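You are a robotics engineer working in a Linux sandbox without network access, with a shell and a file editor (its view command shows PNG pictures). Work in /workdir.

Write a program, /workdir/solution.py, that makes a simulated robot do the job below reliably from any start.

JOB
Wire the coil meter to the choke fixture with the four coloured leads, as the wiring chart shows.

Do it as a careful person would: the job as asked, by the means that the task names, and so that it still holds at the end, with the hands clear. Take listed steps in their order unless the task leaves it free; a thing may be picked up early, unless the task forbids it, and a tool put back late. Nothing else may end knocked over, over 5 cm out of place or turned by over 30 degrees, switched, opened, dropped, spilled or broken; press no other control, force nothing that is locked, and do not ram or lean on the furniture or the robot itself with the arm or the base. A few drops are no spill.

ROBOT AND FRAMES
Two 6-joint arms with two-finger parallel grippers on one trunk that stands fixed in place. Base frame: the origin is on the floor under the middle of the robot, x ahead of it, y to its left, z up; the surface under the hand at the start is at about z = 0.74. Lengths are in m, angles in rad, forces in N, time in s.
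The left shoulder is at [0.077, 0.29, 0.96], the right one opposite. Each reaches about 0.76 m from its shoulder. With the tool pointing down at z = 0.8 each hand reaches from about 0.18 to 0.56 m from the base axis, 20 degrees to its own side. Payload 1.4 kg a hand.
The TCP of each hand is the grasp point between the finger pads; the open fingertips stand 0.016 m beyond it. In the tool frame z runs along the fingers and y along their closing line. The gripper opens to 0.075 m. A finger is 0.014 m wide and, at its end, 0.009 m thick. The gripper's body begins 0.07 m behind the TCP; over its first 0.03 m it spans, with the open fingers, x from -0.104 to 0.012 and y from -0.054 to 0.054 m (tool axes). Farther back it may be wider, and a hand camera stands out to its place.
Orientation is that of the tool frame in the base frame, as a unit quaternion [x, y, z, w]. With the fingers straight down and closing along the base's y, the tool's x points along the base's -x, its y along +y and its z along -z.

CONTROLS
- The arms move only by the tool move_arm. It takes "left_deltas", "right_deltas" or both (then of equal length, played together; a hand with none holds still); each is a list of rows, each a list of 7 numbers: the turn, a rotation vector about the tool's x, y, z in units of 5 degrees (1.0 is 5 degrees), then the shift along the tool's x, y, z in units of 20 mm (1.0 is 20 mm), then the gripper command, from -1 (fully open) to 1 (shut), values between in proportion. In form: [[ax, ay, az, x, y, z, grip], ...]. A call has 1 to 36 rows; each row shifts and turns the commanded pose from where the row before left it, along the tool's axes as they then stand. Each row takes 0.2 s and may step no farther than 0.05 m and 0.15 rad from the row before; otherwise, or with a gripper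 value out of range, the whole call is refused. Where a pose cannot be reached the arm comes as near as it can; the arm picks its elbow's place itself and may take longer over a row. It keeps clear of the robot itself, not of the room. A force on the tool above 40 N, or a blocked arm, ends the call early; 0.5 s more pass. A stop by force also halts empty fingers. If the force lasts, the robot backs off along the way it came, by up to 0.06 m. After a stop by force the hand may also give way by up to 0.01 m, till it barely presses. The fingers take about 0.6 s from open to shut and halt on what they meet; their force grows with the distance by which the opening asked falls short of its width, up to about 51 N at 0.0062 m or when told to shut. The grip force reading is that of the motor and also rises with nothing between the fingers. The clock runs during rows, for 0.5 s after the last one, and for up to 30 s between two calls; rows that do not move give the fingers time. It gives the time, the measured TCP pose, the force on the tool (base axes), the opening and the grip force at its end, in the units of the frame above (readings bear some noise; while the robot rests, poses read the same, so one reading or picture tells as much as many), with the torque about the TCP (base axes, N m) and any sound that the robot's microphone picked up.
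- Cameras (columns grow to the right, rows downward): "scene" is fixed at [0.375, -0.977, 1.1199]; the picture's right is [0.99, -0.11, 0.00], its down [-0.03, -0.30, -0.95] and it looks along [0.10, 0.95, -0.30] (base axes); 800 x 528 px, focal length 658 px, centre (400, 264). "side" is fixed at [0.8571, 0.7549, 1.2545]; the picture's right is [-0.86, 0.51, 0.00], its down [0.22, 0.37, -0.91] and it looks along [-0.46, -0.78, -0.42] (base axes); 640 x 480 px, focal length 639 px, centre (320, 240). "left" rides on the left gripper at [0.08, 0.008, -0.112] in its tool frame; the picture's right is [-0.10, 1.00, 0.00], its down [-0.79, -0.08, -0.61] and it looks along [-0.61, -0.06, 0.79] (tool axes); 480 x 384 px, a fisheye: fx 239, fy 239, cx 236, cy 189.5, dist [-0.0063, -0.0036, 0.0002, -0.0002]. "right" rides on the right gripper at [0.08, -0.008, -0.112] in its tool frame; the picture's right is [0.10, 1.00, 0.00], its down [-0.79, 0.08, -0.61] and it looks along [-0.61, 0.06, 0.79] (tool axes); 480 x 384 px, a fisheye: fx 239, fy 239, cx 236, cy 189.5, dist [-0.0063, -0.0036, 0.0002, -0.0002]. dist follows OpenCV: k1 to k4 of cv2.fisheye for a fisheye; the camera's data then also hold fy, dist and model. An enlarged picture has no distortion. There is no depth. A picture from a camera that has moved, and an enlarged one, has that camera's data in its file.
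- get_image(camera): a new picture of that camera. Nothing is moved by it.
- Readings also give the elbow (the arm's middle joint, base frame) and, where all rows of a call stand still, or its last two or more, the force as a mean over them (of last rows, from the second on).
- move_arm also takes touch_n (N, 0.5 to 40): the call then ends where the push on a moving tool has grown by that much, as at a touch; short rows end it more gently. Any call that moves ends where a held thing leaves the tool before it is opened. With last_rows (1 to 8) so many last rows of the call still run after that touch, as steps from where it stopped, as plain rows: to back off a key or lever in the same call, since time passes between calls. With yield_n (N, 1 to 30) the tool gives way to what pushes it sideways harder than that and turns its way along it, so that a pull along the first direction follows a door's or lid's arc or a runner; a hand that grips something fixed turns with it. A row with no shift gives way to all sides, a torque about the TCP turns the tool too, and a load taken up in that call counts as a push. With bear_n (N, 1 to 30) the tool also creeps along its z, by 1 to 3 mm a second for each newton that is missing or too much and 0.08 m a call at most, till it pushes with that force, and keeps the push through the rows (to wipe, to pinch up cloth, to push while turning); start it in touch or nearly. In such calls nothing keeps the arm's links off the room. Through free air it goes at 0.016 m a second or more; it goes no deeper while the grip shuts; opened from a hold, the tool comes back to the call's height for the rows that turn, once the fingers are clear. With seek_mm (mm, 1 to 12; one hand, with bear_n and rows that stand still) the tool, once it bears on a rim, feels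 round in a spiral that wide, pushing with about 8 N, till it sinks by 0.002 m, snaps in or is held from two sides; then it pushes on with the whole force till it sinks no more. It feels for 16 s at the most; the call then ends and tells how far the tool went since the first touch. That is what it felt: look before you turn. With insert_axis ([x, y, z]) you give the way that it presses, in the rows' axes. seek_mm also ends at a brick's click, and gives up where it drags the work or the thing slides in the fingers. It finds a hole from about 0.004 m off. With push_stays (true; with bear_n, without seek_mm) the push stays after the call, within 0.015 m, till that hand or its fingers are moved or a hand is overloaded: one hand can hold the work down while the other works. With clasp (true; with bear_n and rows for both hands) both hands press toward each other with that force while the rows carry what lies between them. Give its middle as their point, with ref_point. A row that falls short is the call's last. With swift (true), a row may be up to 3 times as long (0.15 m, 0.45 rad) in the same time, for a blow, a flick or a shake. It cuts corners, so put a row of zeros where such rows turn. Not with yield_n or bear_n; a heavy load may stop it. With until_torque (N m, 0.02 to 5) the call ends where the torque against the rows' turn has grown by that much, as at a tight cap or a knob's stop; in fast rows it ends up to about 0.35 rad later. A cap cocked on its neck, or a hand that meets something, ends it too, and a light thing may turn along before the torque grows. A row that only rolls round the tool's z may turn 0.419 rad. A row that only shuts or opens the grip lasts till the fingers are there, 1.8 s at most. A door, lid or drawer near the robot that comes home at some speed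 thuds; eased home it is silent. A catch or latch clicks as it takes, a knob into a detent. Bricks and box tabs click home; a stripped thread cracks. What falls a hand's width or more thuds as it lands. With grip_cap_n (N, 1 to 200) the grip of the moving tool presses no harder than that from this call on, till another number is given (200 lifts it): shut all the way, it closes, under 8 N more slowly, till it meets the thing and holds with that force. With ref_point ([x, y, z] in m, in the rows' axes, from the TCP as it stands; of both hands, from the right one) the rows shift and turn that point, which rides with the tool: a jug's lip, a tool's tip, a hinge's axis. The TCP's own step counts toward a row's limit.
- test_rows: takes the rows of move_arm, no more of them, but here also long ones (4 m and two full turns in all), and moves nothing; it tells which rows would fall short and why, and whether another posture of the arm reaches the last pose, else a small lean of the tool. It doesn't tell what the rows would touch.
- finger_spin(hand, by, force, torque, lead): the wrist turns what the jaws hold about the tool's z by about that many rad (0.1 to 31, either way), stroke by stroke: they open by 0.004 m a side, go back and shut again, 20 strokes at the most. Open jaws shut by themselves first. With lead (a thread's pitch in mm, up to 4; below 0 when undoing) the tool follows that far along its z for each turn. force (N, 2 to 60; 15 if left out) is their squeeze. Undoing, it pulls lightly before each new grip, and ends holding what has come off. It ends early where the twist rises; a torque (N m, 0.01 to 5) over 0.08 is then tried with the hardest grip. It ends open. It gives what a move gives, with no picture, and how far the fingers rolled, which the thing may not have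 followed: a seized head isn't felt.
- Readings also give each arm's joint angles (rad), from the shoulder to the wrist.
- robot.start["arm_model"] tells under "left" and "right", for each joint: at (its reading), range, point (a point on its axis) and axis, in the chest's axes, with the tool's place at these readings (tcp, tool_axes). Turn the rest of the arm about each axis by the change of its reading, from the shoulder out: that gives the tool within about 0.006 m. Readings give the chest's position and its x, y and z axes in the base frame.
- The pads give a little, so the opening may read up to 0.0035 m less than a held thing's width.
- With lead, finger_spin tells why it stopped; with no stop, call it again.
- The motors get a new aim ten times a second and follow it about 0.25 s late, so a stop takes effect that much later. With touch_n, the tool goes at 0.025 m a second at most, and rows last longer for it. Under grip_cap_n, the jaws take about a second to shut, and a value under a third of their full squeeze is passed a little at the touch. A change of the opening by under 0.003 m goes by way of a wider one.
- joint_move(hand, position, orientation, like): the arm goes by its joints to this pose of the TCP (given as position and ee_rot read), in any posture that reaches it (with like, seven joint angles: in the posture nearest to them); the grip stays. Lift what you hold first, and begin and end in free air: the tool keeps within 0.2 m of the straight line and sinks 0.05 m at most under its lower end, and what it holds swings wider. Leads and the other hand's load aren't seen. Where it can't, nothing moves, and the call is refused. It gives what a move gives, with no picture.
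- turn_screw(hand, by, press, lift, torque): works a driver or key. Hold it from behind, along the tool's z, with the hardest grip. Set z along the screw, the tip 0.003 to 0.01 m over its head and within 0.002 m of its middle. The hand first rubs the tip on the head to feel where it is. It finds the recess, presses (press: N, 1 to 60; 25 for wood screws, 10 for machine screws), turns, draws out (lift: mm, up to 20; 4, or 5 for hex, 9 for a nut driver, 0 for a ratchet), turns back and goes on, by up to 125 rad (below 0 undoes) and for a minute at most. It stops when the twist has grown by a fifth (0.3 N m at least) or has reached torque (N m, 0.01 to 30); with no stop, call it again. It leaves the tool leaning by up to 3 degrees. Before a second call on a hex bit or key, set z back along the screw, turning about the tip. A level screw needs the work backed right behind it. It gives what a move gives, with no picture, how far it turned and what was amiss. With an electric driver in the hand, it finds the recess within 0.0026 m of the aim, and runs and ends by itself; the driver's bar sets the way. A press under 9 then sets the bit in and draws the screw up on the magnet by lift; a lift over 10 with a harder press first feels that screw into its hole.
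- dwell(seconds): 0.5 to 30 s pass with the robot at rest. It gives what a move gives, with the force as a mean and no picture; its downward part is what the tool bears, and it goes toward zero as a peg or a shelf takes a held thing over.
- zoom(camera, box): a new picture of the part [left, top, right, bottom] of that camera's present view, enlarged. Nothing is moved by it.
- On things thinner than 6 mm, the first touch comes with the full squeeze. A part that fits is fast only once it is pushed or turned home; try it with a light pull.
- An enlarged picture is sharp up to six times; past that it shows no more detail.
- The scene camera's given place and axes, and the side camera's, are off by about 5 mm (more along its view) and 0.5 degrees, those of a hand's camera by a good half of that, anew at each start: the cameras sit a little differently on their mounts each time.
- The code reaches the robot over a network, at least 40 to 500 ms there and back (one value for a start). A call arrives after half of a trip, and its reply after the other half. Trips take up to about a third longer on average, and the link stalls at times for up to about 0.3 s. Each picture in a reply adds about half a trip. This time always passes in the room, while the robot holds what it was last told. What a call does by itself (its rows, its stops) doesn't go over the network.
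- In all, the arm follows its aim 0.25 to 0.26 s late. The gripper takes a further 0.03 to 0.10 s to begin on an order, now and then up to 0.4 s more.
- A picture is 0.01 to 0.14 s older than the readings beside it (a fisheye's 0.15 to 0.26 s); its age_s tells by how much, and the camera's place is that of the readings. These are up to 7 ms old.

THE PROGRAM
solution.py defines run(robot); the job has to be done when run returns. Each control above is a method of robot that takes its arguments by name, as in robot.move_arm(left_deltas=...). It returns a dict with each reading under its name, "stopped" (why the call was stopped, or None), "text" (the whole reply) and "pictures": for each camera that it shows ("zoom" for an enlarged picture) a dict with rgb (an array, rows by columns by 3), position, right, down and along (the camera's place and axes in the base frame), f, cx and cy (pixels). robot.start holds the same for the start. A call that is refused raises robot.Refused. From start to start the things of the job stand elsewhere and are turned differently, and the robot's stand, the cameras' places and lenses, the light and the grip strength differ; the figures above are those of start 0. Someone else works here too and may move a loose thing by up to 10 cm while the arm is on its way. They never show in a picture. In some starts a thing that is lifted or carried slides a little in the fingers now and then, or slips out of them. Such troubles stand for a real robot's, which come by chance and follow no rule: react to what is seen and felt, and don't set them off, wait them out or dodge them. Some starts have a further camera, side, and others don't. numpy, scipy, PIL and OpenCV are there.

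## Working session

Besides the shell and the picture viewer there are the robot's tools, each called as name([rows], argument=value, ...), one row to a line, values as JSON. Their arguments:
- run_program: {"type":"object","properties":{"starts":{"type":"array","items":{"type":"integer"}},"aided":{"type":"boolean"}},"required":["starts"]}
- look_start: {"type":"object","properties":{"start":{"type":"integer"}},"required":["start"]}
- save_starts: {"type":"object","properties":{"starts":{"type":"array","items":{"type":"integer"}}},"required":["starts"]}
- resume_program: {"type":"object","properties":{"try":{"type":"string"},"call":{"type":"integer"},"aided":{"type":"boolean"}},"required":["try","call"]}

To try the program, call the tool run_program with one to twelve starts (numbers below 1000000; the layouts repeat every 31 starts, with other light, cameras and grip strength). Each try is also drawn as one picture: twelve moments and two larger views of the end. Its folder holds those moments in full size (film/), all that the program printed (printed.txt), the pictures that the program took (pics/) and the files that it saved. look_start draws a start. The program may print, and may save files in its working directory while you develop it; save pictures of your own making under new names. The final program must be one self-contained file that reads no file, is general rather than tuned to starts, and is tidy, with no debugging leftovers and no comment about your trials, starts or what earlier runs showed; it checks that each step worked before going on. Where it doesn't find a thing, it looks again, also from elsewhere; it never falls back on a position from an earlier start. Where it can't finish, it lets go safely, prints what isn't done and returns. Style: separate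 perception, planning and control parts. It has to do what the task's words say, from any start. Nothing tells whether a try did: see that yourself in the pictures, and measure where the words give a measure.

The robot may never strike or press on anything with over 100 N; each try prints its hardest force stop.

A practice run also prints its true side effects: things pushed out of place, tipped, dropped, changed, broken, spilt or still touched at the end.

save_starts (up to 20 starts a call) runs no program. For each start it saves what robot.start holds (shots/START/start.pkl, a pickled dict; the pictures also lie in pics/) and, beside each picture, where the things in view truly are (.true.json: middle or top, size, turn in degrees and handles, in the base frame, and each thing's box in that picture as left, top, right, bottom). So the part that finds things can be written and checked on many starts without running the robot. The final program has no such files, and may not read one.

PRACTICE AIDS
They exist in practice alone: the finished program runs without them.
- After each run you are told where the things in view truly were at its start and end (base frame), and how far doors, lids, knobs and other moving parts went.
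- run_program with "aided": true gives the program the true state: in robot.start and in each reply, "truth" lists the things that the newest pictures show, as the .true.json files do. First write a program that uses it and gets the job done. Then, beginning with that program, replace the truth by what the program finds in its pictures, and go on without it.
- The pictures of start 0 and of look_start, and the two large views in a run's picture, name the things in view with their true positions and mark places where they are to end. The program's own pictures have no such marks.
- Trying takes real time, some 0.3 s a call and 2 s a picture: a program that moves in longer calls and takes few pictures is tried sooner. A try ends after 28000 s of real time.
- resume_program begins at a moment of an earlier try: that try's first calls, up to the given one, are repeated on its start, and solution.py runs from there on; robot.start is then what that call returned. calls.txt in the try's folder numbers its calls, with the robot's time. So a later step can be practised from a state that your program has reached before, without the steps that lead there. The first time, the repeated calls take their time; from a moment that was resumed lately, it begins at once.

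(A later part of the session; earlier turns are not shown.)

```bash
cd /workdir; cat src/p80_job.py; cat src/p90_dev.py
```

```text
# ======================================================================
# Control: the job
# ======================================================================

class Job:
    """The steps of the job."""

    PATIENCE = 3600

    def __init__(self, cell):
        self.cell = cell
        self.failed, self.used, self.misses, self.snags = [], [], 0, 0
        self.middle = np.mean([cell.estimate.box(kind).p[1] for kind in KINDS])
        self.homes = {colour: np.mean([track.pose.p[1] for track in cell.lying[colour]] or [self.middle])
                      for colour in COLOURS}
        self.order = sorted(COLOURS, key=self.rank)

    def rank(self, colour):
        """Free leads go from the outside in, and leave room for caught ones, whose side goes first."""
        aside = self.homes[colour] - self.middle
        side_waits = not any(aside * (self.homes[other] - self.middle) > 0 for other in self.cell.caught)
        return (side_waits, 1, abs(aside)) if colour in self.cell.caught else (side_waits, 0, -abs(aside))

    def boxes_for(self, colour):
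        """The boxes, the one nearer to where a lead first lay first."""
        return sorted(KINDS, key=lambda kind: abs(self.cell.estimate.box(kind).p[1] - self.homes[colour]))

    def hands_for(self, colour):
        """The hands, the one on the side where a lead first lay first."""
        return sorted(self.cell.hands, key=lambda hand: hand.sign * (self.middle - self.homes[colour]))

    def undone(self):
        return [(colour, kind) for colour in self.order for kind in self.boxes_for(colour)
                if self.cell.standing.get((colour, kind), 1) > SEATED_GAP]

    def errand(self, colour, kind):
        cell = self.cell
        return Errand(cell.socket(colour, kind), cell.mate(colour, kind), cell.cables[colour], self.used, cell.bench)

    def untried(self, picks):
        """The first of some picks that has not failed before; or None."""
        return next((pick for pick in picks if not any(
            (pick.arm, pick.grip) == (old.arm, old.grip)
            and np.linalg.norm(pick.track.pose.p - old.track.pose.p) < 0.012 for old in self.failed)), None)

    def take(self, colour, picks):
        """Grip a plug by the first untried one of some picks: that pick, and its handling if it worked."""
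        pick = self.untried(picks)
        if pick is None:
            return None, None
        note("PICK", colour, pick.arm.side, pick.track.pose.p, heading(pick.track.pose.R[:, 2]) * 57.3, round(pick.grip.tilt * 57.3), "rev" * pick.grip.reversed, "regrip" * pick.regrip, pick.spot and (pick.spot.p, heading(pick.spot.R[:, 2]) * 57.3), truth(colour))  # DEV
        handling = Handling(self.cell, pick.arm, colour)
        if handling.take_cable(pick.track.pose, pick.grip) if pick.length else handling.take(pick.track, pick.grip):
            self.misses = 0
            return pick, handling
        self.failed.append(pick)
        self.misses += 1
        return pick, None

    def draw_out(self, colour, kind, tracks):
        """Lift a lead clear of what holds it, and lay it out in the open; False if there is no way to try."""
        cell, errand, anchor = self.cell, self.errand(colour, kind), self.cell.caught.get(colour)
        note("DRAW", colour, anchor)  # DEV
        if anchor is not None:
            tracks = sorted(tracks, key=lambda track: abs(levelled(track.pose).local(anchor)[1]))
        pick, handling = self.take(colour, hoisting_picks(self.hands_for(colour), cell.room(colour), errand, tracks))
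        if handling:
            anchor = on_bench(pick.track.pose.p) if anchor is None else anchor
            if handling.hoist(anchor, errand.mate, pick.spot, pick.grip):
                cell.caught.pop(colour, None)
            else:
                self.failed.append(pick)
        return pick is not None

    def unplug(self, colour, kind):
        """Pull a lead's one plugged end out again, and lay the lead out in the open."""
        cell = self.cell
        note("UNPLUG", colour, kind.name, truth(colour))  # DEV
        for hand in self.hands_for(colour):
            plugging = Plugging(cell, hand, colour, kind)
            spot = side_spot(hand, cell.room(colour), self.errand(colour, kind), PLUGGING_GRIP)
            if spot and plugging.come_to():
                if plugging.pull_out():
                    anchor = cell.caught.pop(colour, on_bench(hand.pose.p))
                    Handling(cell, hand, colour).hoist(anchor, None, spot, PLUGGING_GRIP)
                return

    def drag(self, colour, kind, _):
        """Bring a plug into the open by its cable; False if there is no way to try."""
        cell = self.cell
        for track in cell.lying[colour]:
            place = track.pose.apply([0, 0, -0.06])
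            hand = next((h for h in cell.hands_near(place) if cell.go_to_see(h, place, 0.3)), None)
            if hand:
                cell.notice_leads(hand.look())
            note("DRAG", colour, track.pose.p, [(h.p, w) for h, w in cable_holds(cell.cables[colour], track.pose.p)])  # DEV
            pick, handling = self.take(colour, dragging_picks(
                cell.hands_near(place), cell.room(colour), self.errand(colour, kind),
                cable_holds(cell.cables[colour], track.pose.p)))
            if handling:
                cell.forget(colour, track)
                handling.drag(pick.spot, pick.grip, pick.length)
            if pick:
                return True
        return False

    def spread(self, colour, _, tracks):
        """Push a plug and its close neighbour apart; False if there is no way to try."""
        note("SPREAD", colour)  # DEV
        pick, handling = self.take(colour, spreading_picks(self.cell.hands, self.cell.room(colour), tracks))
        if handling:
            handling.spread()
            handling.let_go()
        return pick is not None

    def plug_in(self, handling, kind):
        """Plug in the held plug, or else lay it down in a new way."""
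        cell, hand, colour = self.cell, handling.hand, handling.colour
        plugging, origin = Plugging(cell, hand, colour, kind), levelled(hand.pose @ handling.held)
        self.used.append(origin)
        if not (plugging.aim_for(handling.held) and cell.carry(hand, plugging.tool_over(0.035))):
            handling.let_go()
        elif plugging.stand():
            hand.set_opening(PASSING_OPENING)
            plugging.press_home()
        else:
            hand.glide(hand.pose.shifted(0.03 * UP))
            room, grip = cell.room(colour), Grip(PLUGGING_GRIP.tilt + np.clip(slant(plugging.held), 0, 1))
            spots = laying_spots(room, self.errand(colour, kind), origin)
            handling.set_down(next((spot for spot in spots if can_take(hand, room, spot, grip, 0.008)), origin), grip)
            handling.let_go()
            cell.locate_box(kind, [hand])

    def bring(self, colour, kind, tracks):
        """Take a loose plug to its socket on a box, or a step towards that; False if there is no way to try."""
        cell = self.cell
        pick, handling = self.take(colour, possible_picks(cell.hands, cell.room(colour), cell.estimate.box(kind),
                                                          self.errand(colour, kind), tracks))
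        if handling:
            pick.arm.snagged = False
            self.used += [pick.spot] if pick.spot else []
            if pick.spot and not (handling.set_down(pick.spot, pick.grip) and pick.regrip):
                handling.let_go()
            else:
                if pick.regrip:
                    handling.regrip(pick.grip)
                self.plug_in(handling, kind)
            if pick.arm.snagged:
                self.snags += 1
                culprit = cell.estimate.box(cell.box_near(pick.track.pose.p))
                cell.caught[colour] = nearest_foot(culprit, pick.track.pose.apply([0, 0, -0.1]))
        return pick is not None

    def connect(self, colour, kind):
        """Bring a loose end of a lead into its socket on a box; False if that did not come about.

        The first end goes in only once the second lies where it can be taken afterwards.
        """
        cell = self.cell
        self.failed, self.used, self.misses, self.snags = [], [], 0, 0
        for count in range(8):
            if (colour, kind) in cell.standing or (self.snags == 2 and cell.loose_count(colour) == 1):
                break
            if max(hand.reply["clock"] for hand in cell.hands) > self.PATIENCE:
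                raise CannotFinish("an hour has not been enough")
            tracks = cell.locate_plugs(colour)
            freeing = [self.spread, self.drag] if count % 2 else [self.drag, self.spread]
            steps = [*freeing, self.bring] if self.misses == 2 else [self.bring, *freeing]
            open_ends = sum(in_the_open(cell.hands, cell.room(colour), track) for track in tracks)
            note("END", colour, kind.name, len(tracks), open_ends)  # DEV
            if colour in cell.caught or (count < 3 and cell.loose_count(colour) == 2 > open_ends):
                steps.insert(0, self.draw_out)
            if not any(step(colour, kind, tracks) for step in steps):
                break
        note("NOPICK", colour, kind.name, truth(colour)) if (colour, kind) not in self.cell.standing else 0  # DEV
        return (colour, kind) in cell.standing

    def wire(self, colour):
        """Bring both ends of a lead into their sockets; where that fails, lay it out and begin again."""
        cell, kinds = self.cell, self.boxes_for(colour)
        for count in range(3):
            plugged = [kind for kind in kinds if (colour, kind) in cell.standing]
            if count and plugged:
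                self.unplug(colour, plugged[0])
            elif count:
                self.draw_out(colour, kinds[0], cell.locate_plugs(colour))
            if all(self.connect(colour, kind) for kind in kinds):
                return

    def press_again(self, colour, kind, anew):
        """Go back to a plug that stands in its socket but is not home; press it, or pull it and set it in anew."""
        for hand in self.cell.hands_near(self.cell.socket(colour, kind)):
            plugging = Plugging(self.cell, hand, colour, kind)
            if plugging.come_to():
                if not anew:
                    plugging.press_home()
                elif plugging.pull_out():
                    self.plug_in(Handling(self.cell, hand, colour, plugging.held), kind)
                return

    def work(self):
        """Plug everything in and inspect it, and go over what is amiss again."""
        for count in range(5):
            for colour, kind in self.undone():
                if (colour, kind) in self.cell.standing:
                    self.press_again(colour, kind, count == 3)
            for colour in self.order:
                self.wire(colour)
            self.cell.put_back()
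            for kind in KINDS:
                self.cell.inspect(kind)
            if not self.undone():
                return


def run(robot):
    robot = Recorder(robot)  # DEV
    cell, job = Cell(robot), None
    try:
        cell.survey()
        resumed(cell, robot)  # DEV
        job = Job(cell)
        dev_job(job)  # DEV
        job.work()
    except (CannotFinish, robot.Refused, np.linalg.LinAlgError) as trouble:
        print("Stopped early:", trouble)
    cell.withdraw()
    if job is None:
        print("Not done: no lead is plugged in.")
    for colour, kind in job.undone() if job else ():
        print(f"Not done: the {colour} lead is not home in socket "
              f"{kind.sockets[cell.wiring[colour][kind]]} of the {kind.name}.")
    print("cpu", int(time.process_time()))  # DEV


import time, pickle, sys
np.set_printoptions(precision=3, suppress=True, linewidth=250)
LIMIT = 1300
RESUME = 51
FORCE_UNPLUG = False
TEST_PUT = False
TEST_EDGE = False
TEST_HOIST = 0
TEST_DRAW = True
TEST_STOP = False
STOP_AFTER = None
DEVSTATE = {"calls": 0, "truth": [], "log": None, "clock": 0}


def _short(x):
    if isinstance(x, (float, np.floating)):
        return f"{x:.3f}" if abs(x) < 2 else f"{x:.1f}"
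    if isinstance(x, np.ndarray):
        return "[" + " ".join(f"{v:.3f}" if np.abs(x).max() < 1.3 else f"{v:.1f}" for v in x.ravel()) + "]"
    if isinstance(x, (list, tuple)):
        return "(" + " ".join(map(_short, x)) + ")"
    return str(x)


def note(*a):
    if DEVSTATE["log"] is None:
        DEVSTATE["log"] = open("log.txt", "w")
    print(f"#{DEVSTATE['calls']} {DEVSTATE['clock']:.0f}s", *map(_short, a), file=DEVSTATE["log"], flush=True)


def odd(reply):
    return [l for l in reply["text"].split("\n") if not l.startswith(("left_", "right_", "chest", "clock", "left joints", "right joints", "truth"))] or ""


def truth(colour):
    return [(np.array(t["centre"]), t.get("yaw"), t.get("tilt")) for t in DEVSTATE["truth"] if t["name"] == colour + " plug"]


def record(hand, view):
    with open("views.pkl", "ab") as f:
        pickle.dump(dict(call=DEVSTATE["calls"], side=hand.side, p=view.pose.p, R=view.pose.R, reading=hand.reading, state=hand.estimate.state.copy(),
                         mount=(hand.mount.p, hand.mount.R), width=hand.width, truth=DEVSTATE["truth"]), f)


class Recorder:
    def __init__(self, robot):
        self._robot, self.start, self.Refused = robot, robot.start, robot.Refused
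        self.resumed = "arm_model" not in robot.start or robot.start.get("clock", 0) > 3
        if self.resumed:
            saved = pickle.load(open(f"/workdir/shots/{RESUME}/start.pkl", "rb"))
            self.start = {**saved, **robot.dwell(seconds=0.5)}
            self.start["pictures"] = {**saved["pictures"], **{side: robot.get_image(camera=side)["pictures"][side] for side in ("left", "right")}}

    def __getattr__(self, name):
        def call(**kw):
            reply = getattr(self._robot, name)(**kw)
            DEVSTATE["calls"] += 1
            if DEVSTATE["calls"] == LIMIT:
                raise CannotFinish("dev limit")
            DEVSTATE["clock"] = reply.get("clock", DEVSTATE["clock"])
            if reply.get("pictures") and "truth" in reply:
                DEVSTATE["truth"] = reply["truth"]
            return reply
        return call


def resumed(cell, robot):
    if robot.resumed:
        for kind in KINDS:
            for colour in COLOURS:
                cell.standing[colour, kind] = 0.004
            cell.inspect(kind)
        for colour in COLOURS:
            if cell.loose_count(colour) < 2:
                cell.caught.pop(colour, None)
            cell.remember(colour, [])
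        note("standing", [(c, k.name) for c, k in cell.standing])


def dev_job(job):
    cell = job.cell
    if TEST_DRAW:
        import builtins
        inner = False
        if inner and abs(cell.estimate.box(METER).p[1] - 0.015) < 0.02 and cell.estimate.box(FIXTURE).p[0] < 0.42:
            plain = globals()["hoisting_picks"]
            globals()["hoisting_picks"] = lambda arms, room, errand, tracks: plain(arms, room, errand, sorted(tracks, key=lambda t: t.pose.p[1]))
        for colour in sorted(cell.caught, key=lambda c: ["blue", "red", "green", "yellow"].index(c))[:1]:
            for k in range(2):
                if colour in cell.caught:
                    job.draw_out(colour, METER, cell.locate_plugs(colour))
        for kind, home in cell.disturbed.items():
            print(kind.name, "moved", box_middle(cell.estimate.box(kind)) - box_middle(home), round(np.degrees(cell.estimate.box(kind).gap(home)[1])), "still caught", list(cell.caught))
        job.undone = lambda: []
        raise CannotFinish("test over")
    if TEST_STOP:
        def stop(self, handling, kind):
            hand = handling.hand
            hand.glide(hand.pose.shifted(0.14 * UP))
            raise CannotFinish("test of the stop")
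        Job.plug_in = stop
    if TEST_PUT and cell.estimate.box(METER).p[0] > 0.47:
        kind, turn, shift = [(FIXTURE, 0.3, [0.05, -0.01, 0]), (METER, -0.3, [0.045, 0.02, 0])][int(cell.estimate.box(METER).p[1] > 0.15)]
        box = cell.estimate.box(kind)
        cell.disturbed[kind] = box.turned(rotation(turn * UP), box_middle(box)).shifted(shift)
    if TEST_EDGE and cell.estimate.box(METER).p[0] < 0.47:
        plain = Handling.lay_out
        Handling.lay_out = lambda self, anchor, mate, landing, spot, grip, held_back=None: plain(self, anchor, mate, landing - [0.17 * bool(held_back), 0, 0], spot, grip, held_back)
    if TEST_HOIST:
        Cell.hold_down = lambda self, hand, kind: hand.pose.p
        for k in range(TEST_HOIST):
            colour = ("green", "yellow")[k % 2]
            job.failed = []
            job.draw_out(colour, METER, cell.locate_plugs(colour))
        raise CannotFinish("test over")
    if FORCE_UNPLUG:
        colour = job.order[0]
        kind = job.boxes_for(colour)[0]
        if job.connect(colour, kind):
            job.unplug(colour, kind)
    if job.cell.robot.resumed:
        job.homes = {"red": -0.3, "green": -0.4, "blue": 0.3, "yellow": 0.4}
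        job.order = ["blue"]
```

```bash
cd /workdir; cat src/p60_hand.py
```

```text
# ======================================================================
# Control: one hand
# ======================================================================

class Hand(Arm):
    """An arm with its gripper and camera; it makes up for the sag and friction of its joints."""

    PLAY = 1e-3 * np.array([2, 3, 3, 4, 3, 3])
    WIDE, FREE_STRAIN, SNAG_STRAIN = 0.075, 0.015, 0.024

    def __init__(self, robot, side, estimate):
        start = robot.start
        chest = Pose(start["chest position"], nearest_rotation(np.transpose(start["chest axes"])))
        super().__init__(side, Chain(start["arm_model"][side], chest), estimate)
        self.robot = robot
        self.read(start)
        estimate.add_arm(side, self.chain, self.reading)
        self.aim, self.sag, self.sense = self.reading, *np.zeros((2, 6))
        self.opening, self.snagged, self.unsure, self.partner = self.WIDE, False, False, None
        self.lens = View(start["pictures"][side])
        self.mount = self.pose.inverse() @ self.lens.pose

    def read(self, reply):
        axes, self.reply = Rotation.from_quat(reply[self.side + "_ee_rot"]).as_matrix(), reply
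        self.reading = self.chain.angles(Pose(reply[self.side + "_position"], axes))
        self.width = reply[self.side + "_grip_width"]
        self.force = np.array(reply[self.side + "_force"])

    @property
    def angles(self):
        return self.reading + self.offsets

    @property
    def pose(self):
        return self.chain.pose(self.angles)

    @property
    def holds_plug(self):
        return self.opening == 0 and self.width > 1.3 * PLUG_RADIUS

    @property
    def fingers(self):
        return Fingers(self.pose, self.width)

    @property
    def lag(self):
        """How far each joint falls short of its command, beyond its known sag and play."""
        return self.aim - self.reading - self.PLAY * self.sense - self.sag

    @property
    def strain(self):
        """How far something holds the hand back from where it was sent."""
        return float(np.linalg.norm(self.chain.jacobian(self.angles, self.pose.p)[:3] @ self.lag))

    def held_back(self):
        return self.strain > self.SNAG_STRAIN * (1 if np.linalg.norm(self.force) > 3 else 1.6)

    def look(self, point=None, span=None):
        """A picture from this hand, or an enlarged one of the span around a point."""
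        self.lens.pose = self.pose @ self.mount
        if point is None:
            picture = self.robot.get_image(camera=self.side)["pictures"][self.side]
        else:
            picture = enlarged(self.robot, self.side, self.lens, self.lens.project(point),
                               span * self.lens.scale_at(point))
        view = View(picture)
        view.pose = self.lens.pose
        record(self, view)  # DEV
        return view

    def rows(self, aims, pace):
        """Rows that lead the commanded pose through these joint angles, easing in and out."""
        way = [self.aim]
        for aim in aims:
            way += list(np.linspace(way[-1], aim, 2 + int(np.abs(aim - way[-1]).max() / 0.1))[1:])
        poses = [self.chain.pose(q) for q in way]
        effort = np.cumsum([0] + [max(np.divide(a.gap(b), (0.04, 0.12))) / pace + 1e-6
                                  for a, b in itertools.pairwise(poses)])
        steps = np.array([0.35])
        while steps.sum() < effort[-1]:
            ramp = 0.35 * np.arange(1, len(steps) + 2)
            steps = np.minimum(np.minimum(ramp, ramp[::-1]), 1)
        marks = np.cumsum(steps) / steps.sum() * effort[-1]
        stations = np.transpose([np.interp(marks, effort, joint) for joint in np.transpose(way)])
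        poses = [poses[0]] + [self.chain.pose(q) for q in stations]
        return [self.row(a.inverse() @ b) for a, b in itertools.pairwise(poses)]

    def row(self, step=Pose(np.zeros(3))):
        return [*map(float, np.degrees(rotation_vector(step.R)) / 5), *map(float, step.p / 0.02),
                float(1 - 2 * self.opening / self.WIDE)]

    def play(self, rows, **options):
        """Play rows; False if they were cut short. A stop resets the commanded poses of both hands."""
        for first in range(0, len(rows), 36):
            reply = self.robot.move_arm(**{self.side + "_deltas": rows[first:first + 36]}, **options)
            self.read(reply)
            note("play", self.side, len(rows), self.pose.p, "strain", self.strain * 1e3, "F", reply[self.side + "_force"], "w", self.width, odd(reply))  # DEV
            if reply["stopped"]:
                self.partner.lose_aim(reply)
            if reply["stopped"] or "out of reach" in reply["text"]:
                self.lose_aim(reply)
                return False
        return True

    def lose_aim(self, reply):
        """It is not known what the arm was last told; take it that it is where it was sent."""
        self.read(reply)
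        self.aim, self.sag, self.unsure = self.reading + self.PLAY * self.sense, np.zeros(6), True

    def aims(self, path):
        """What to command for a path of true joint angles."""
        aims = []
        for before, q in itertools.pairwise([self.angles, *path]):
            self.sense = np.where(np.abs(q - before) > 0.0012, np.sign(q - before), self.sense)
            aims.append(q - self.offsets + self.sag + self.PLAY * self.sense)
        return aims

    def send(self, *legs, pace=1.0):
        """Play lists of commanded joint angles, with a short rest after each."""
        rows = []
        for leg in legs:
            leg = np.clip(leg, self.chain.limits[:, 0] + 0.005, self.chain.limits[:, 1] - 0.005)
            rows += self.rows(leg, pace) + [self.row()]
            self.aim = leg[-1]
        return self.play(rows)

    def follow(self, path, pace=1.0, clear=False):
        """Move, and learn from it how far the joints sag here.

        clear says that the end is in free air, where what contacts have added to the sag is forgotten.
        """
        arrived, free = self.send(self.aims(path), pace=pace), self.strain < self.FREE_STRAIN
        if arrived and clear:
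            self.sag = np.zeros(6)
        if arrived and (self.unsure or (clear and self.strain > self.FREE_STRAIN)):
            self.lose_aim(self.reply)
            self.unsure = not clear
        self.learn_sag()
        return arrived and free

    def learn_sag(self):
        if self.strain < self.FREE_STRAIN:
            self.sag = self.sag + self.lag

    def stages(self, path, length):
        """A path cut into pieces over which the hand moves by about this length."""
        way = [q for a, b in itertools.pairwise([self.angles, *path])
               for q in np.linspace(a, b, 2 + int(np.abs(b - a).max() / 0.04))[1:]]
        places = np.array([self.pose.p] + [self.chain.pose(q).p for q in way])
        covered = np.cumsum(np.linalg.norm(np.diff(places, axis=0), axis=1))
        count = 1 + int(covered[-1] / length)
        ends = np.searchsorted(covered, covered[-1] * np.arange(1, count) / count)
        return [list(piece) for piece in np.split(np.array(way), ends) if len(piece)]

    def carry(self, path, held_back=None, stride=0.075):
        """Follow a path with a lead in short stages; if it holds the hand back, go back again."""
        held_back = held_back or self.held_back
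        done, stages, self.snagged = [self.angles], self.stages(path, stride), False
        gripped = self.width
        for stage in stages:
            arrived = self.send(self.aims(stage))
            note("TUG", self.strain * 1e3, self.pose.p, self.force, self.width * 1e3) if stride < 0.07 else 0  # DEV
            if self.width < 0.7 * gripped:
                return False
            done += stage
            landed = stage is stages[-1] and self.force[2] > 1
            if not arrived or (held_back() and not landed):
                self.snagged = arrived
                note("SNAG", self.strain * 1e3, self.pose.p)  # DEV
                self.go_back(done[-2::-1])
                return False
        self.learn_sag()
        return True

    def go_back(self, path):
        """Follow a path that the hand has just come, until it is down again."""
        stops = 0
        for stage in self.stages(path, 0.1):
            stops += not self.send(self.aims(stage))
            if self.unsure:
                self.lose_aim(self.reply)
            if stops == 2 or self.force[2] > 6:
                break

    def glide(self, *goals, pace=0.6):
        """Move in straight lines through some poses."""
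        return self.follow([q for a, b in itertools.pairwise([self.pose, *goals])
                            for q in self.line(a, b)], pace)

    def settle(self, goal):
        """Move to a pose just below, with each joint coming to rest from its usual side."""
        q = self.nearest(goal)
        sense = np.where(self.chain.jacobian(q, goal.p)[2] < 0.01, 1, -1)
        aims = self.aims([*self.line(self.pose, self.chain.pose(q - 0.008 * sense)), q])
        if self.send(aims[:-1], aims[-1:], pace=0.6):
            self.learn_sag()

    def touch_down(self, goal):
        """Lower the hand a little past a pose, and on until it rests lightly on something."""
        for depth in (0.002, 0.006, 0.01):
            self.send(self.aims(self.line(self.pose, goal.shifted(-depth * UP))), pace=0.3)
            if self.pose.p[2] > goal.p[2] - depth + 0.001 and self.force[2] > 1.5:
                return True
        return False

    def press(self, point, stages, rest=None):
        """Push a point down in stages of (depth, force); ease off at the depth rest, if given."""
        poses = [self.pose.shifted(-depth * UP) for depth, _ in stages]
        path = [self.nearest(pose, 0) for pose in poses]
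        pushing = [aim + loaded(self, q, point - depth * UP, -force * UP)
                   for aim, q, (depth, force) in zip(self.aims(path), path, stages)]
        eased = [] if rest is None else [self.aims([self.nearest(self.pose.shifted(-rest * UP), 0)])]
        return self.send(pushing, pushing[-1:], *eased, pace=0.25)

    def bear(self, poses, point, force):
        """Move through poses with a force on a point."""
        path = [self.nearest(pose, 0) for pose in poses]
        return self.send([aim + loaded(self, q, point, force) for aim, q in zip(self.aims(path), path)], pace=0.25)

    def shove(self, point, direction, length):
        """Push on a point, harder and harder, until the hand has gone this far; then come back."""
        start, gone, force = self.pose, 0.0, 0.25 * BOX_FRICTION
        while gone < length - 0.003 and force < BOX_FRICTION and np.linalg.norm(self.force) < 1.5 * BOX_FRICTION:
            if not self.bear([start.shifted(gone * direction)], point + gone * direction, force * direction):
                break
            progress = max((self.pose.p - start.p) @ direction - gone, 0)
            gone, force = gone + progress, force + 0.18 * BOX_FRICTION * (progress < 0.003)
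        self.glide(start)

    def swivel(self, poses, point, force):
        """Bear on a held thing with a light grip, so that it turns in the fingers."""
        self.play([self.row()], grip_cap_n=SWIVEL_SQUEEZE)
        self.bear(poses, point, force)
        self.play([self.row()], grip_cap_n=FULL_SQUEEZE)
        self.ease(0)

    def set_opening(self, opening):
        self.opening = opening
        self.play([self.row()])

    def ease(self, opening):
        """Stop bearing on what the hand rests on, and then move the fingers."""
        rows = self.rows([self.reading + self.sag], 1)
        self.aim, self.opening = self.reading + self.sag, opening
        if not self.play(rows + [self.row()]):
            self.set_opening(opening)


def enlarged(robot, camera, lens, middle, size):
    """The picture of a square of a camera's view, kept within that view."""
    size = int(np.clip(size, 80, min(lens.size) - 2))
    left, top = (int(v) for v in np.clip(middle - size / 2, 0, lens.size - size))
    return robot.zoom(camera=camera, box=[left, top, left + size, top + size])["pictures"]["zoom"]
```

```bash
cd /workdir; cat src/p70_cell.py
```

```text
# ======================================================================
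# Control: looking and getting about
# ======================================================================

class CannotFinish(Exception):
    """Something that the job needs was not found, or cannot be brought about."""


class Cell:
    """What is known about the bench, and the moves and looks that keep it up to date."""

    def __init__(self, robot):
        self.robot = robot
        self.estimate = Estimate()
        self.hands = [Hand(robot, side, self.estimate) for side in ("left", "right")]
        self.hands[0].partner, self.hands[1].partner = self.hands[::-1]
        self.unparked = set(self.hands)
        self.wiring = self.bench = None
        self.lying = {colour: [] for colour in COLOURS}
        self.cables = {colour: np.zeros((0, 3)) for colour in COLOURS}
        self.standing, self.caught, self.disturbed = {}, {}, {}

    def socket(self, colour, kind, box=None):
        return (box or self.estimate.box(kind)).apply(socket_place(self.wiring[colour][kind]))

    def mate(self, colour, kind):
        """Where the other end of a lead is plugged in, if it is."""
        other = next(other for other in KINDS if other is not kind)
        return self.socket(colour, other) if (colour, other) in self.standing else None

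    def room(self, colour=None, kind=None):
        """The obstacles, less the cable of a lead in work and its plug on a box."""
        return Room({kind: self.estimate.box(kind) for kind in self.estimate.found},
                    [upright_plug(self.socket(*end), 0, 0) for end in self.standing if end != (colour, kind)],
                    [track.pose for tracks in self.lying.values() for track in tracks],
                    np.vstack([points for other, points in self.cables.items() if other != colour]))

    def box_near(self, point):
        return min(KINDS, key=lambda kind: np.linalg.norm(self.estimate.box(kind).p - point))

    def hands_near(self, point):
        return sorted(self.hands, key=lambda hand: np.linalg.norm(hand.chain.points[0] - point))

    def way(self, hand, goal, *onward, height=0.03):
        """A hand's path over all that is in the way to a pose, and on through others."""
        far = np.linalg.norm((goal.p - hand.pose.p)[:2]) > 0.16
        path = hand.route(self.room(), hand.pose, goal, max(hand.opening, hand.width),
                          BENCH + max(height, 0.15 * far))
        return path + [q for a, b in itertools.pairwise([goal, *onward]) for q in hand.line(a, b)]

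    def make_way(self, hand):
        for other in self.unparked - {hand}:
            self.park(other)
        self.unparked.add(hand)

    def cross(self, hand, goal):
        self.unparked.add(hand)
        if hand.follow(self.way(hand, goal), clear=True):
            return True
        if "other arm" in hand.reply["text"]:
            hand.glide(hand.pose.shifted([0, 0.06 * hand.sign, 0.03]))
        return hand.follow(self.way(hand, goal), clear=True)

    def travel(self, hand, goal):
        """Bring an empty hand to a pose, with the other hand parked."""
        self.make_way(hand)
        return self.cross(hand, goal)

    def carry(self, hand, goal, *onward, height=0.03):
        self.make_way(hand)
        return hand.carry(self.way(hand, goal, *onward, height=height))

    def park(self, hand):
        shoulder = hand.chain.points[0]
        outward = hand.sign * np.radians(50)
        place = shoulder * [1, 1, 0] + 0.26 * bearing(outward) + (BENCH + 0.25) * UP
        self.cross(hand, Pose(place, tool_axes(outward, 0.15)))
        self.unparked.discard(hand)

    def withdraw(self):
        """Let go of what is still held, lowering it first as far as there is room, and park the hands."""
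        for hand in self.hands:
            if hand.opening == 0:
                room, pose, margin = self.room(), hand.pose, PLUG_HALF + PIN_LENGTH
                while hand.reaches(lower := pose.shifted(-0.01 * UP)) and room.clearance(lower, hand.width) > margin:
                    pose = lower
                hand.glide(pose)
                hand.ease(PASSING_OPENING)
            if hand in self.unparked:
                self.park(hand)

    def go_to_see(self, hand, target, distance, **wishes):
        pose = hand.viewpoint(self.room(), np.array(target), distance, **wishes)
        note("go_to_see", hand.side, target, pose and pose.p)  # DEV
        return pose is not None and self.travel(hand, pose)

    def take_in(self, hand, kind, sighting):
        """Learn from a sighting of a box; gives that box's pose as seen, or None."""
        if sighting is None or sighting.met < 100:
            note("no sighting", kind.name, sighting and sighting.met)  # DEV
            return None
        seen = hand.pose.inverse() @ sighting.pose
        if not self.estimate.observe(hand.side, hand.chain, hand.reading, kind,
                                     sighting._replace(pose=seen)):
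            return None
        return hand.pose @ seen

    def measure(self, hand, kind):
        """Measure a box from where a hand is; if it is not where expected, search the view."""
        def closely(guess):
            view = hand.look(guess.p, 0.25)
            return self.take_in(hand, kind, measure_box(view, kind, guess, 0.04)) is not None

        if kind in self.estimate.found and closely(self.estimate.box(kind)):
            return True
        rough = find_box(hand.look(), kind)
        return rough is not None and closely(rough.pose)

    def locate_box(self, kind, hands):
        """Look for a box, where it was last seen first and then all over the bench."""
        places = [self.estimate.box(kind).p] if kind in self.estimate.found else []
        places += [(x, y, kind.top) for x in (0.45, 0.55, 0.35) for y in (0, 0.2, -0.2)]
        for place, hand in itertools.product(places, hands):
            if self.go_to_see(hand, place, 0.28, tilts=(25, 35, 15)) and self.measure(hand, kind):
                return
        raise CannotFinish(f"the {kind.name} was not found")

    def view_of_box(self, hand, kind, point, span, by_labels):
        """A close view round a point, and a box's pose as that view shows it (or None)."""
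        view, box = hand.look(point, span), self.estimate.box(kind)
        sighting = (measure_box(view, kind, box, 0.03) if by_labels
                    else fit_box(view, kind, align_box(view, kind, box, 0.01)))
        box = self.take_in(hand, kind, sighting)
        return view.placed(hand.pose @ hand.mount), box

    def hold_down(self, hand, kind):
        """Press a box onto the bench with shut fingers; gives the place where the hand rests, or None."""
        def steadying():
            return steadying_pose(hand, self.room(), self.estimate.box(kind), hand.partner.pose)

        tool = steadying()
        if not (tool and self.cross(hand, tool.shifted(0.08 * UP)) and self.measure(hand, kind)):
            note("UNHELD", hand.side, tool and tool.p)  # DEV
            self.park(hand)
            return None
        tool, hand.opening = steadying() or tool, 0
        hand.glide(tool.shifted(0.015 * UP))
        hand.touch_down(tool)
        hand.press(hand.pose.apply([0, 0, FINGERTIP]), [(0, STEADYING_FORCE)])
        note("HOLD", hand.side, tool.p, hand.pose.p, hand.force, hands_apart(tool, hand.partner.pose))  # DEV
        return hand.pose.p

    def push_box(self, kind, home, skip):
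        """Give a box one push towards where it stood, passing over some of the best; False if no hand can."""
        box, room = self.estimate.box(kind), self.room()
        pushes = box_pushes(box, home)[skip:]
        for (point, direction, length), hand in itertools.product(pushes, self.hands_near(box.p)):
            tool = pushing_pose(hand, room, point, direction)
            if tool:
                note("PUSH", hand.side, box.local(point), direction, length)  # DEV
                hand.opening = 0
                if self.travel(hand, tool.shifted(0.05 * UP)) and hand.glide(tool):
                    hand.shove(point, direction, length + 0.01)
                hand.opening = PASSING_OPENING
                self.locate_box(kind, [hand])
                return True
        return False

    def put_back(self):
        """Push back the boxes that freeing a lead has moved much, for as long as that helps."""
        for kind, home in self.disturbed.items():
            failures = 0
            for most in (0.85, *[0.65] * 5):
                amiss = misplacement(self.estimate.box(kind), home)
                note("PUT", kind.name, amiss, box_middle(self.estimate.box(kind)) - box_middle(home), np.degrees(self.estimate.box(kind).gap(home)[1]))  # DEV
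                if amiss < most or failures == 2 or not self.push_box(kind, home, 4 * failures):
                    break
                failures += misplacement(self.estimate.box(kind), home) > amiss - 0.03

    def locate_camera(self, hand):
        place = locate_camera(hand.look(hand.pose.p, 0.16).placed(hand.mount), hand.width)
        note("camera", hand.side, hand.mount.p * 1e3, place is not None and place * 1e3)  # DEV
        if place is not None:
            hand.mount.p = place
        return place is not None

    def chart_views(self):
        """Pictures that may show the chart: from the fixed cameras, then from the hands."""
        def with_closer(camera, view):
            yield view
            extent = chart_extent(view)
            if extent is not None:
                yield View(enlarged(self.robot, camera, view, *extent)).placed(view.pose)

        for camera in ("scene", "side"):
            if camera in self.robot.start["pictures"]:
                yield from with_closer(camera, View(self.robot.start["pictures"][camera]))
        behind = self.estimate.box(FIXTURE).p * [0, 1, 0] + [self.estimate.box(METER).p[0] + 0.27, 0, 0]
        for aside, distance in itertools.product((-0.08, 0.12, -0.28, 0.32), (0.48, 0.56)):
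            target = behind + [0, aside, BENCH + 0.12]
            hand = self.hands_near(target)[0]
            if self.go_to_see(hand, target, distance, tilts=(52, 45, 60)):
                yield from with_closer(hand.side, hand.look())

    def loose_count(self, colour):
        return sum((colour, kind) not in self.standing for kind in KINDS)

    def remember(self, colour, tracks):
        """Put plugs just seen in the place of those known before."""
        others = [old for old in self.lying[colour]
                  if all(np.linalg.norm(old.pose.p - new.pose.p) > 0.02 for new in tracks)]
        self.lying[colour] = (tracks + others)[:self.loose_count(colour)]

    def forget(self, colour, track):
        self.lying[colour] = [other for other in self.lying[colour]
                              if np.linalg.norm(other.pose.p - track.pose.p) > 0.01]

    def plug_places(self, view, colour):
        """Where a wide view may show loose plugs of a lead."""
        room, eye = self.room(), view.pose.p
        plugged = [self.socket(*end) + up * UP for end in self.standing if end[0] == colour
                   for up in (0.005, 0.02, 0.035)]
        places = [room.resting_place(eye, ray) for ray in thick_spots(view, colour)
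                  if all(np.linalg.norm(np.cross(ray, point - eye)) > 0.011 for point in plugged)]
        return [place for place in places if place is not None]

    def plugs_in(self, view, colour):
        """The loose plugs of a lead that a wide view shows plainly."""
        return distinct(plug_near(view, colour, place, 0.002, 0.02, 0.8) for place in self.plug_places(view, colour))

    def notice_leads(self, view):
        """Bring what is known of all loose plugs and cables up to date with a wide view."""
        for colour in COLOURS:
            old = self.cables[colour]
            self.cables[colour] = np.vstack([old[~view.shows(view.project(old))], cable_points(view, colour)])
            found = self.plugs_in(view, colour) if self.loose_count(colour) else []
            self.remember(colour, found)
            note("noticed", colour, [(t.pose.p, heading(t.pose.R[:, 2]) * 57.3) for t in found]) if found else 0  # DEV

    def caught_at(self, colour, hand):
        """Where a lead runs under or onto a box, nearest to its outer front corner; None if it lies free."""
        plugs, room = [track.pose.p for track in self.lying[colour]], self.room()
        runs = cable_runs(self.cables[colour], plugs) if len(plugs) == 2 else []
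        gaps = [room.distances(run + 0.01 * UP, room.boxes) for run in runs]
        ends = [run[gap.argmin()] for run, gap in zip(runs, gaps)]
        if runs and min(map(np.min, gaps)) < (0.01 if len(runs) == 2 else -0.005):
            corner = self.estimate.box(self.box_near(ends[0])).apply([BOX_FRONT, hand.sign * BOX_HALF, 0])
            return min(ends, key=lambda end: np.linalg.norm(end - corner))
        return None

    def side_places(self):
        """Where to look for leads: beside and between the boxes, nearer and farther."""
        middle = np.mean([self.estimate.box(kind).p for kind in KINDS], axis=0) * [1, 1, 0]
        return [middle + [x, y, BENCH] for x in (-0.08, -0.17, 0.03) for y in (0.38, -0.38, 0)]

    def locate_plugs(self, colour):
        """The loose plugs of a lead, looked for where last seen first and then all over."""
        known, found = [track.pose.p for track in self.lying[colour]], []
        around = sorted(self.side_places(), key=lambda place: sum(np.linalg.norm(place - p) for p in known))
        for count, place in enumerate(known + around, -len(known)):
            if len(found) >= self.loose_count(colour) or (found and count >= 2):
                break
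            distance = 0.22 if count < 0 else 0.33
            hand = next((h for h in self.hands_near(place) if self.go_to_see(h, place, distance)), None)
            if hand:
                view = hand.look()
                self.notice_leads(view)
                found = self.measure_plugs(hand, colour, self.plug_places(view, colour), found)
                self.remember(colour, found)
        return found

    def measure_plugs(self, hand, colour, places, tracks):
        """Some plugs, and those that closer pictures show at some places or right beside them."""
        def beside_first():
            return [track.pose.apply([0, aside, 0]) for track in tracks[:1] for aside in (-0.016, 0.016)]

        view = None
        for place in places[:4]:
            if len(tracks) < self.loose_count(colour):
                if view is None or not view.shows(view.project(place), 70):
                    view = hand.look(place, 0.15)
                tracks = distinct([*tracks, plug_near(view, colour, place, 0.003, 0.12, 0.8)
                                   or plug_near(view, colour, place, 0.02, 0.6, 0.65)])
        for place in beside_first() if view and len(tracks) < self.loose_count(colour) else ():
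            tracks = distinct([*tracks, plug_near(view, colour, place, 0.003, 0.12, 0.65)])
        return tracks[:self.loose_count(colour)]

    def inspect(self, kind):
        """Look at the plugs on a box, from several sides if need be, and note how each sits."""
        gaps = {colour: np.inf for colour in COLOURS if (colour, kind) in self.standing}
        for swing, hand in itertools.product((0, 0.45, -0.45), self.hands_near(self.estimate.box(kind).p)):
            middle = self.estimate.box(kind).p + 0.012 * UP
            doubtful = [colour for colour, gap in gaps.items() if gap > SEATED_GAP]
            if doubtful and self.go_to_see(hand, middle, 0.3, tilts=(42, 35, 50), swing=swing):
                view, box = self.view_of_box(hand, kind, middle, 0.23, True)
                if box is None:
                    self.measure(hand, kind)
                for colour in doubtful if box else ():
                    gap = standing_gap(view, colour, self.socket(colour, kind, box))
                    note("CHECK", colour, kind.name, gap and gap * 1e3, truth(colour))  # DEV
                    if gap is not None:
                        gaps[colour] = min(gaps[colour], gap)
        for colour, gap in gaps.items():
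            self.standing[colour, kind] = gap
            if np.isinf(gap):
                del self.standing[colour, kind]

    def survey(self):
        """Find the boxes, calibrate both hands on them, read the chart and find the leads."""
        for hand, kind in zip(self.hands, KINDS):
            self.locate_camera(hand)
            self.measure(hand, kind)
        for kind in KINDS:
            if kind not in self.estimate.found:
                self.locate_box(kind, self.hands)
        mat = [self.estimate.box(kind).p[None] for kind in KINDS]
        for hand, place, kinds in zip(self.hands, self.side_places(), (KINDS[::-1], KINDS)):
            for kind in kinds:
                if self.go_to_see(hand, self.estimate.box(kind).p, 0.24, tilts=(30, 40, 20)):
                    self.measure(hand, kind)
            farther = place + [0.14, -0.06 * hand.sign, 0]
            for target, distance, tilts in ((place, 0.34, (10, 20, 30)), (farther, 0.4, (28, 35, 20))):
                if self.go_to_see(hand, target, distance, tilts=tilts):
                    view = hand.look()
                    self.notice_leads(view)
                    mat.append(mat_points(view))
            for colour in COLOURS:
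                point = self.caught_at(colour, hand)
                if point is not None and self.hands_near(self.lying[colour][0].pose.p)[0] is hand:
                    self.caught[colour] = point
        low, high = np.percentile(np.vstack(mat), [1, 99], axis=0)
        self.bench = Bench(low[0] + 0.005, low[1] + SIDE_MARGIN, high[1] - SIDE_MARGIN)
        note("caught", self.caught, np.array(self.bench) - self.estimate.box(METER).p[[0, 1, 1]])  # DEV
        self.wiring = next(filter(None, map(read_chart, self.chart_views())), None)
        if self.wiring is None:
            raise CannotFinish("the wiring chart could not be read")
        note("wiring", {c: [k.sockets[i] for k, i in e.items()] for c, e in self.wiring.items()})  # DEV
```

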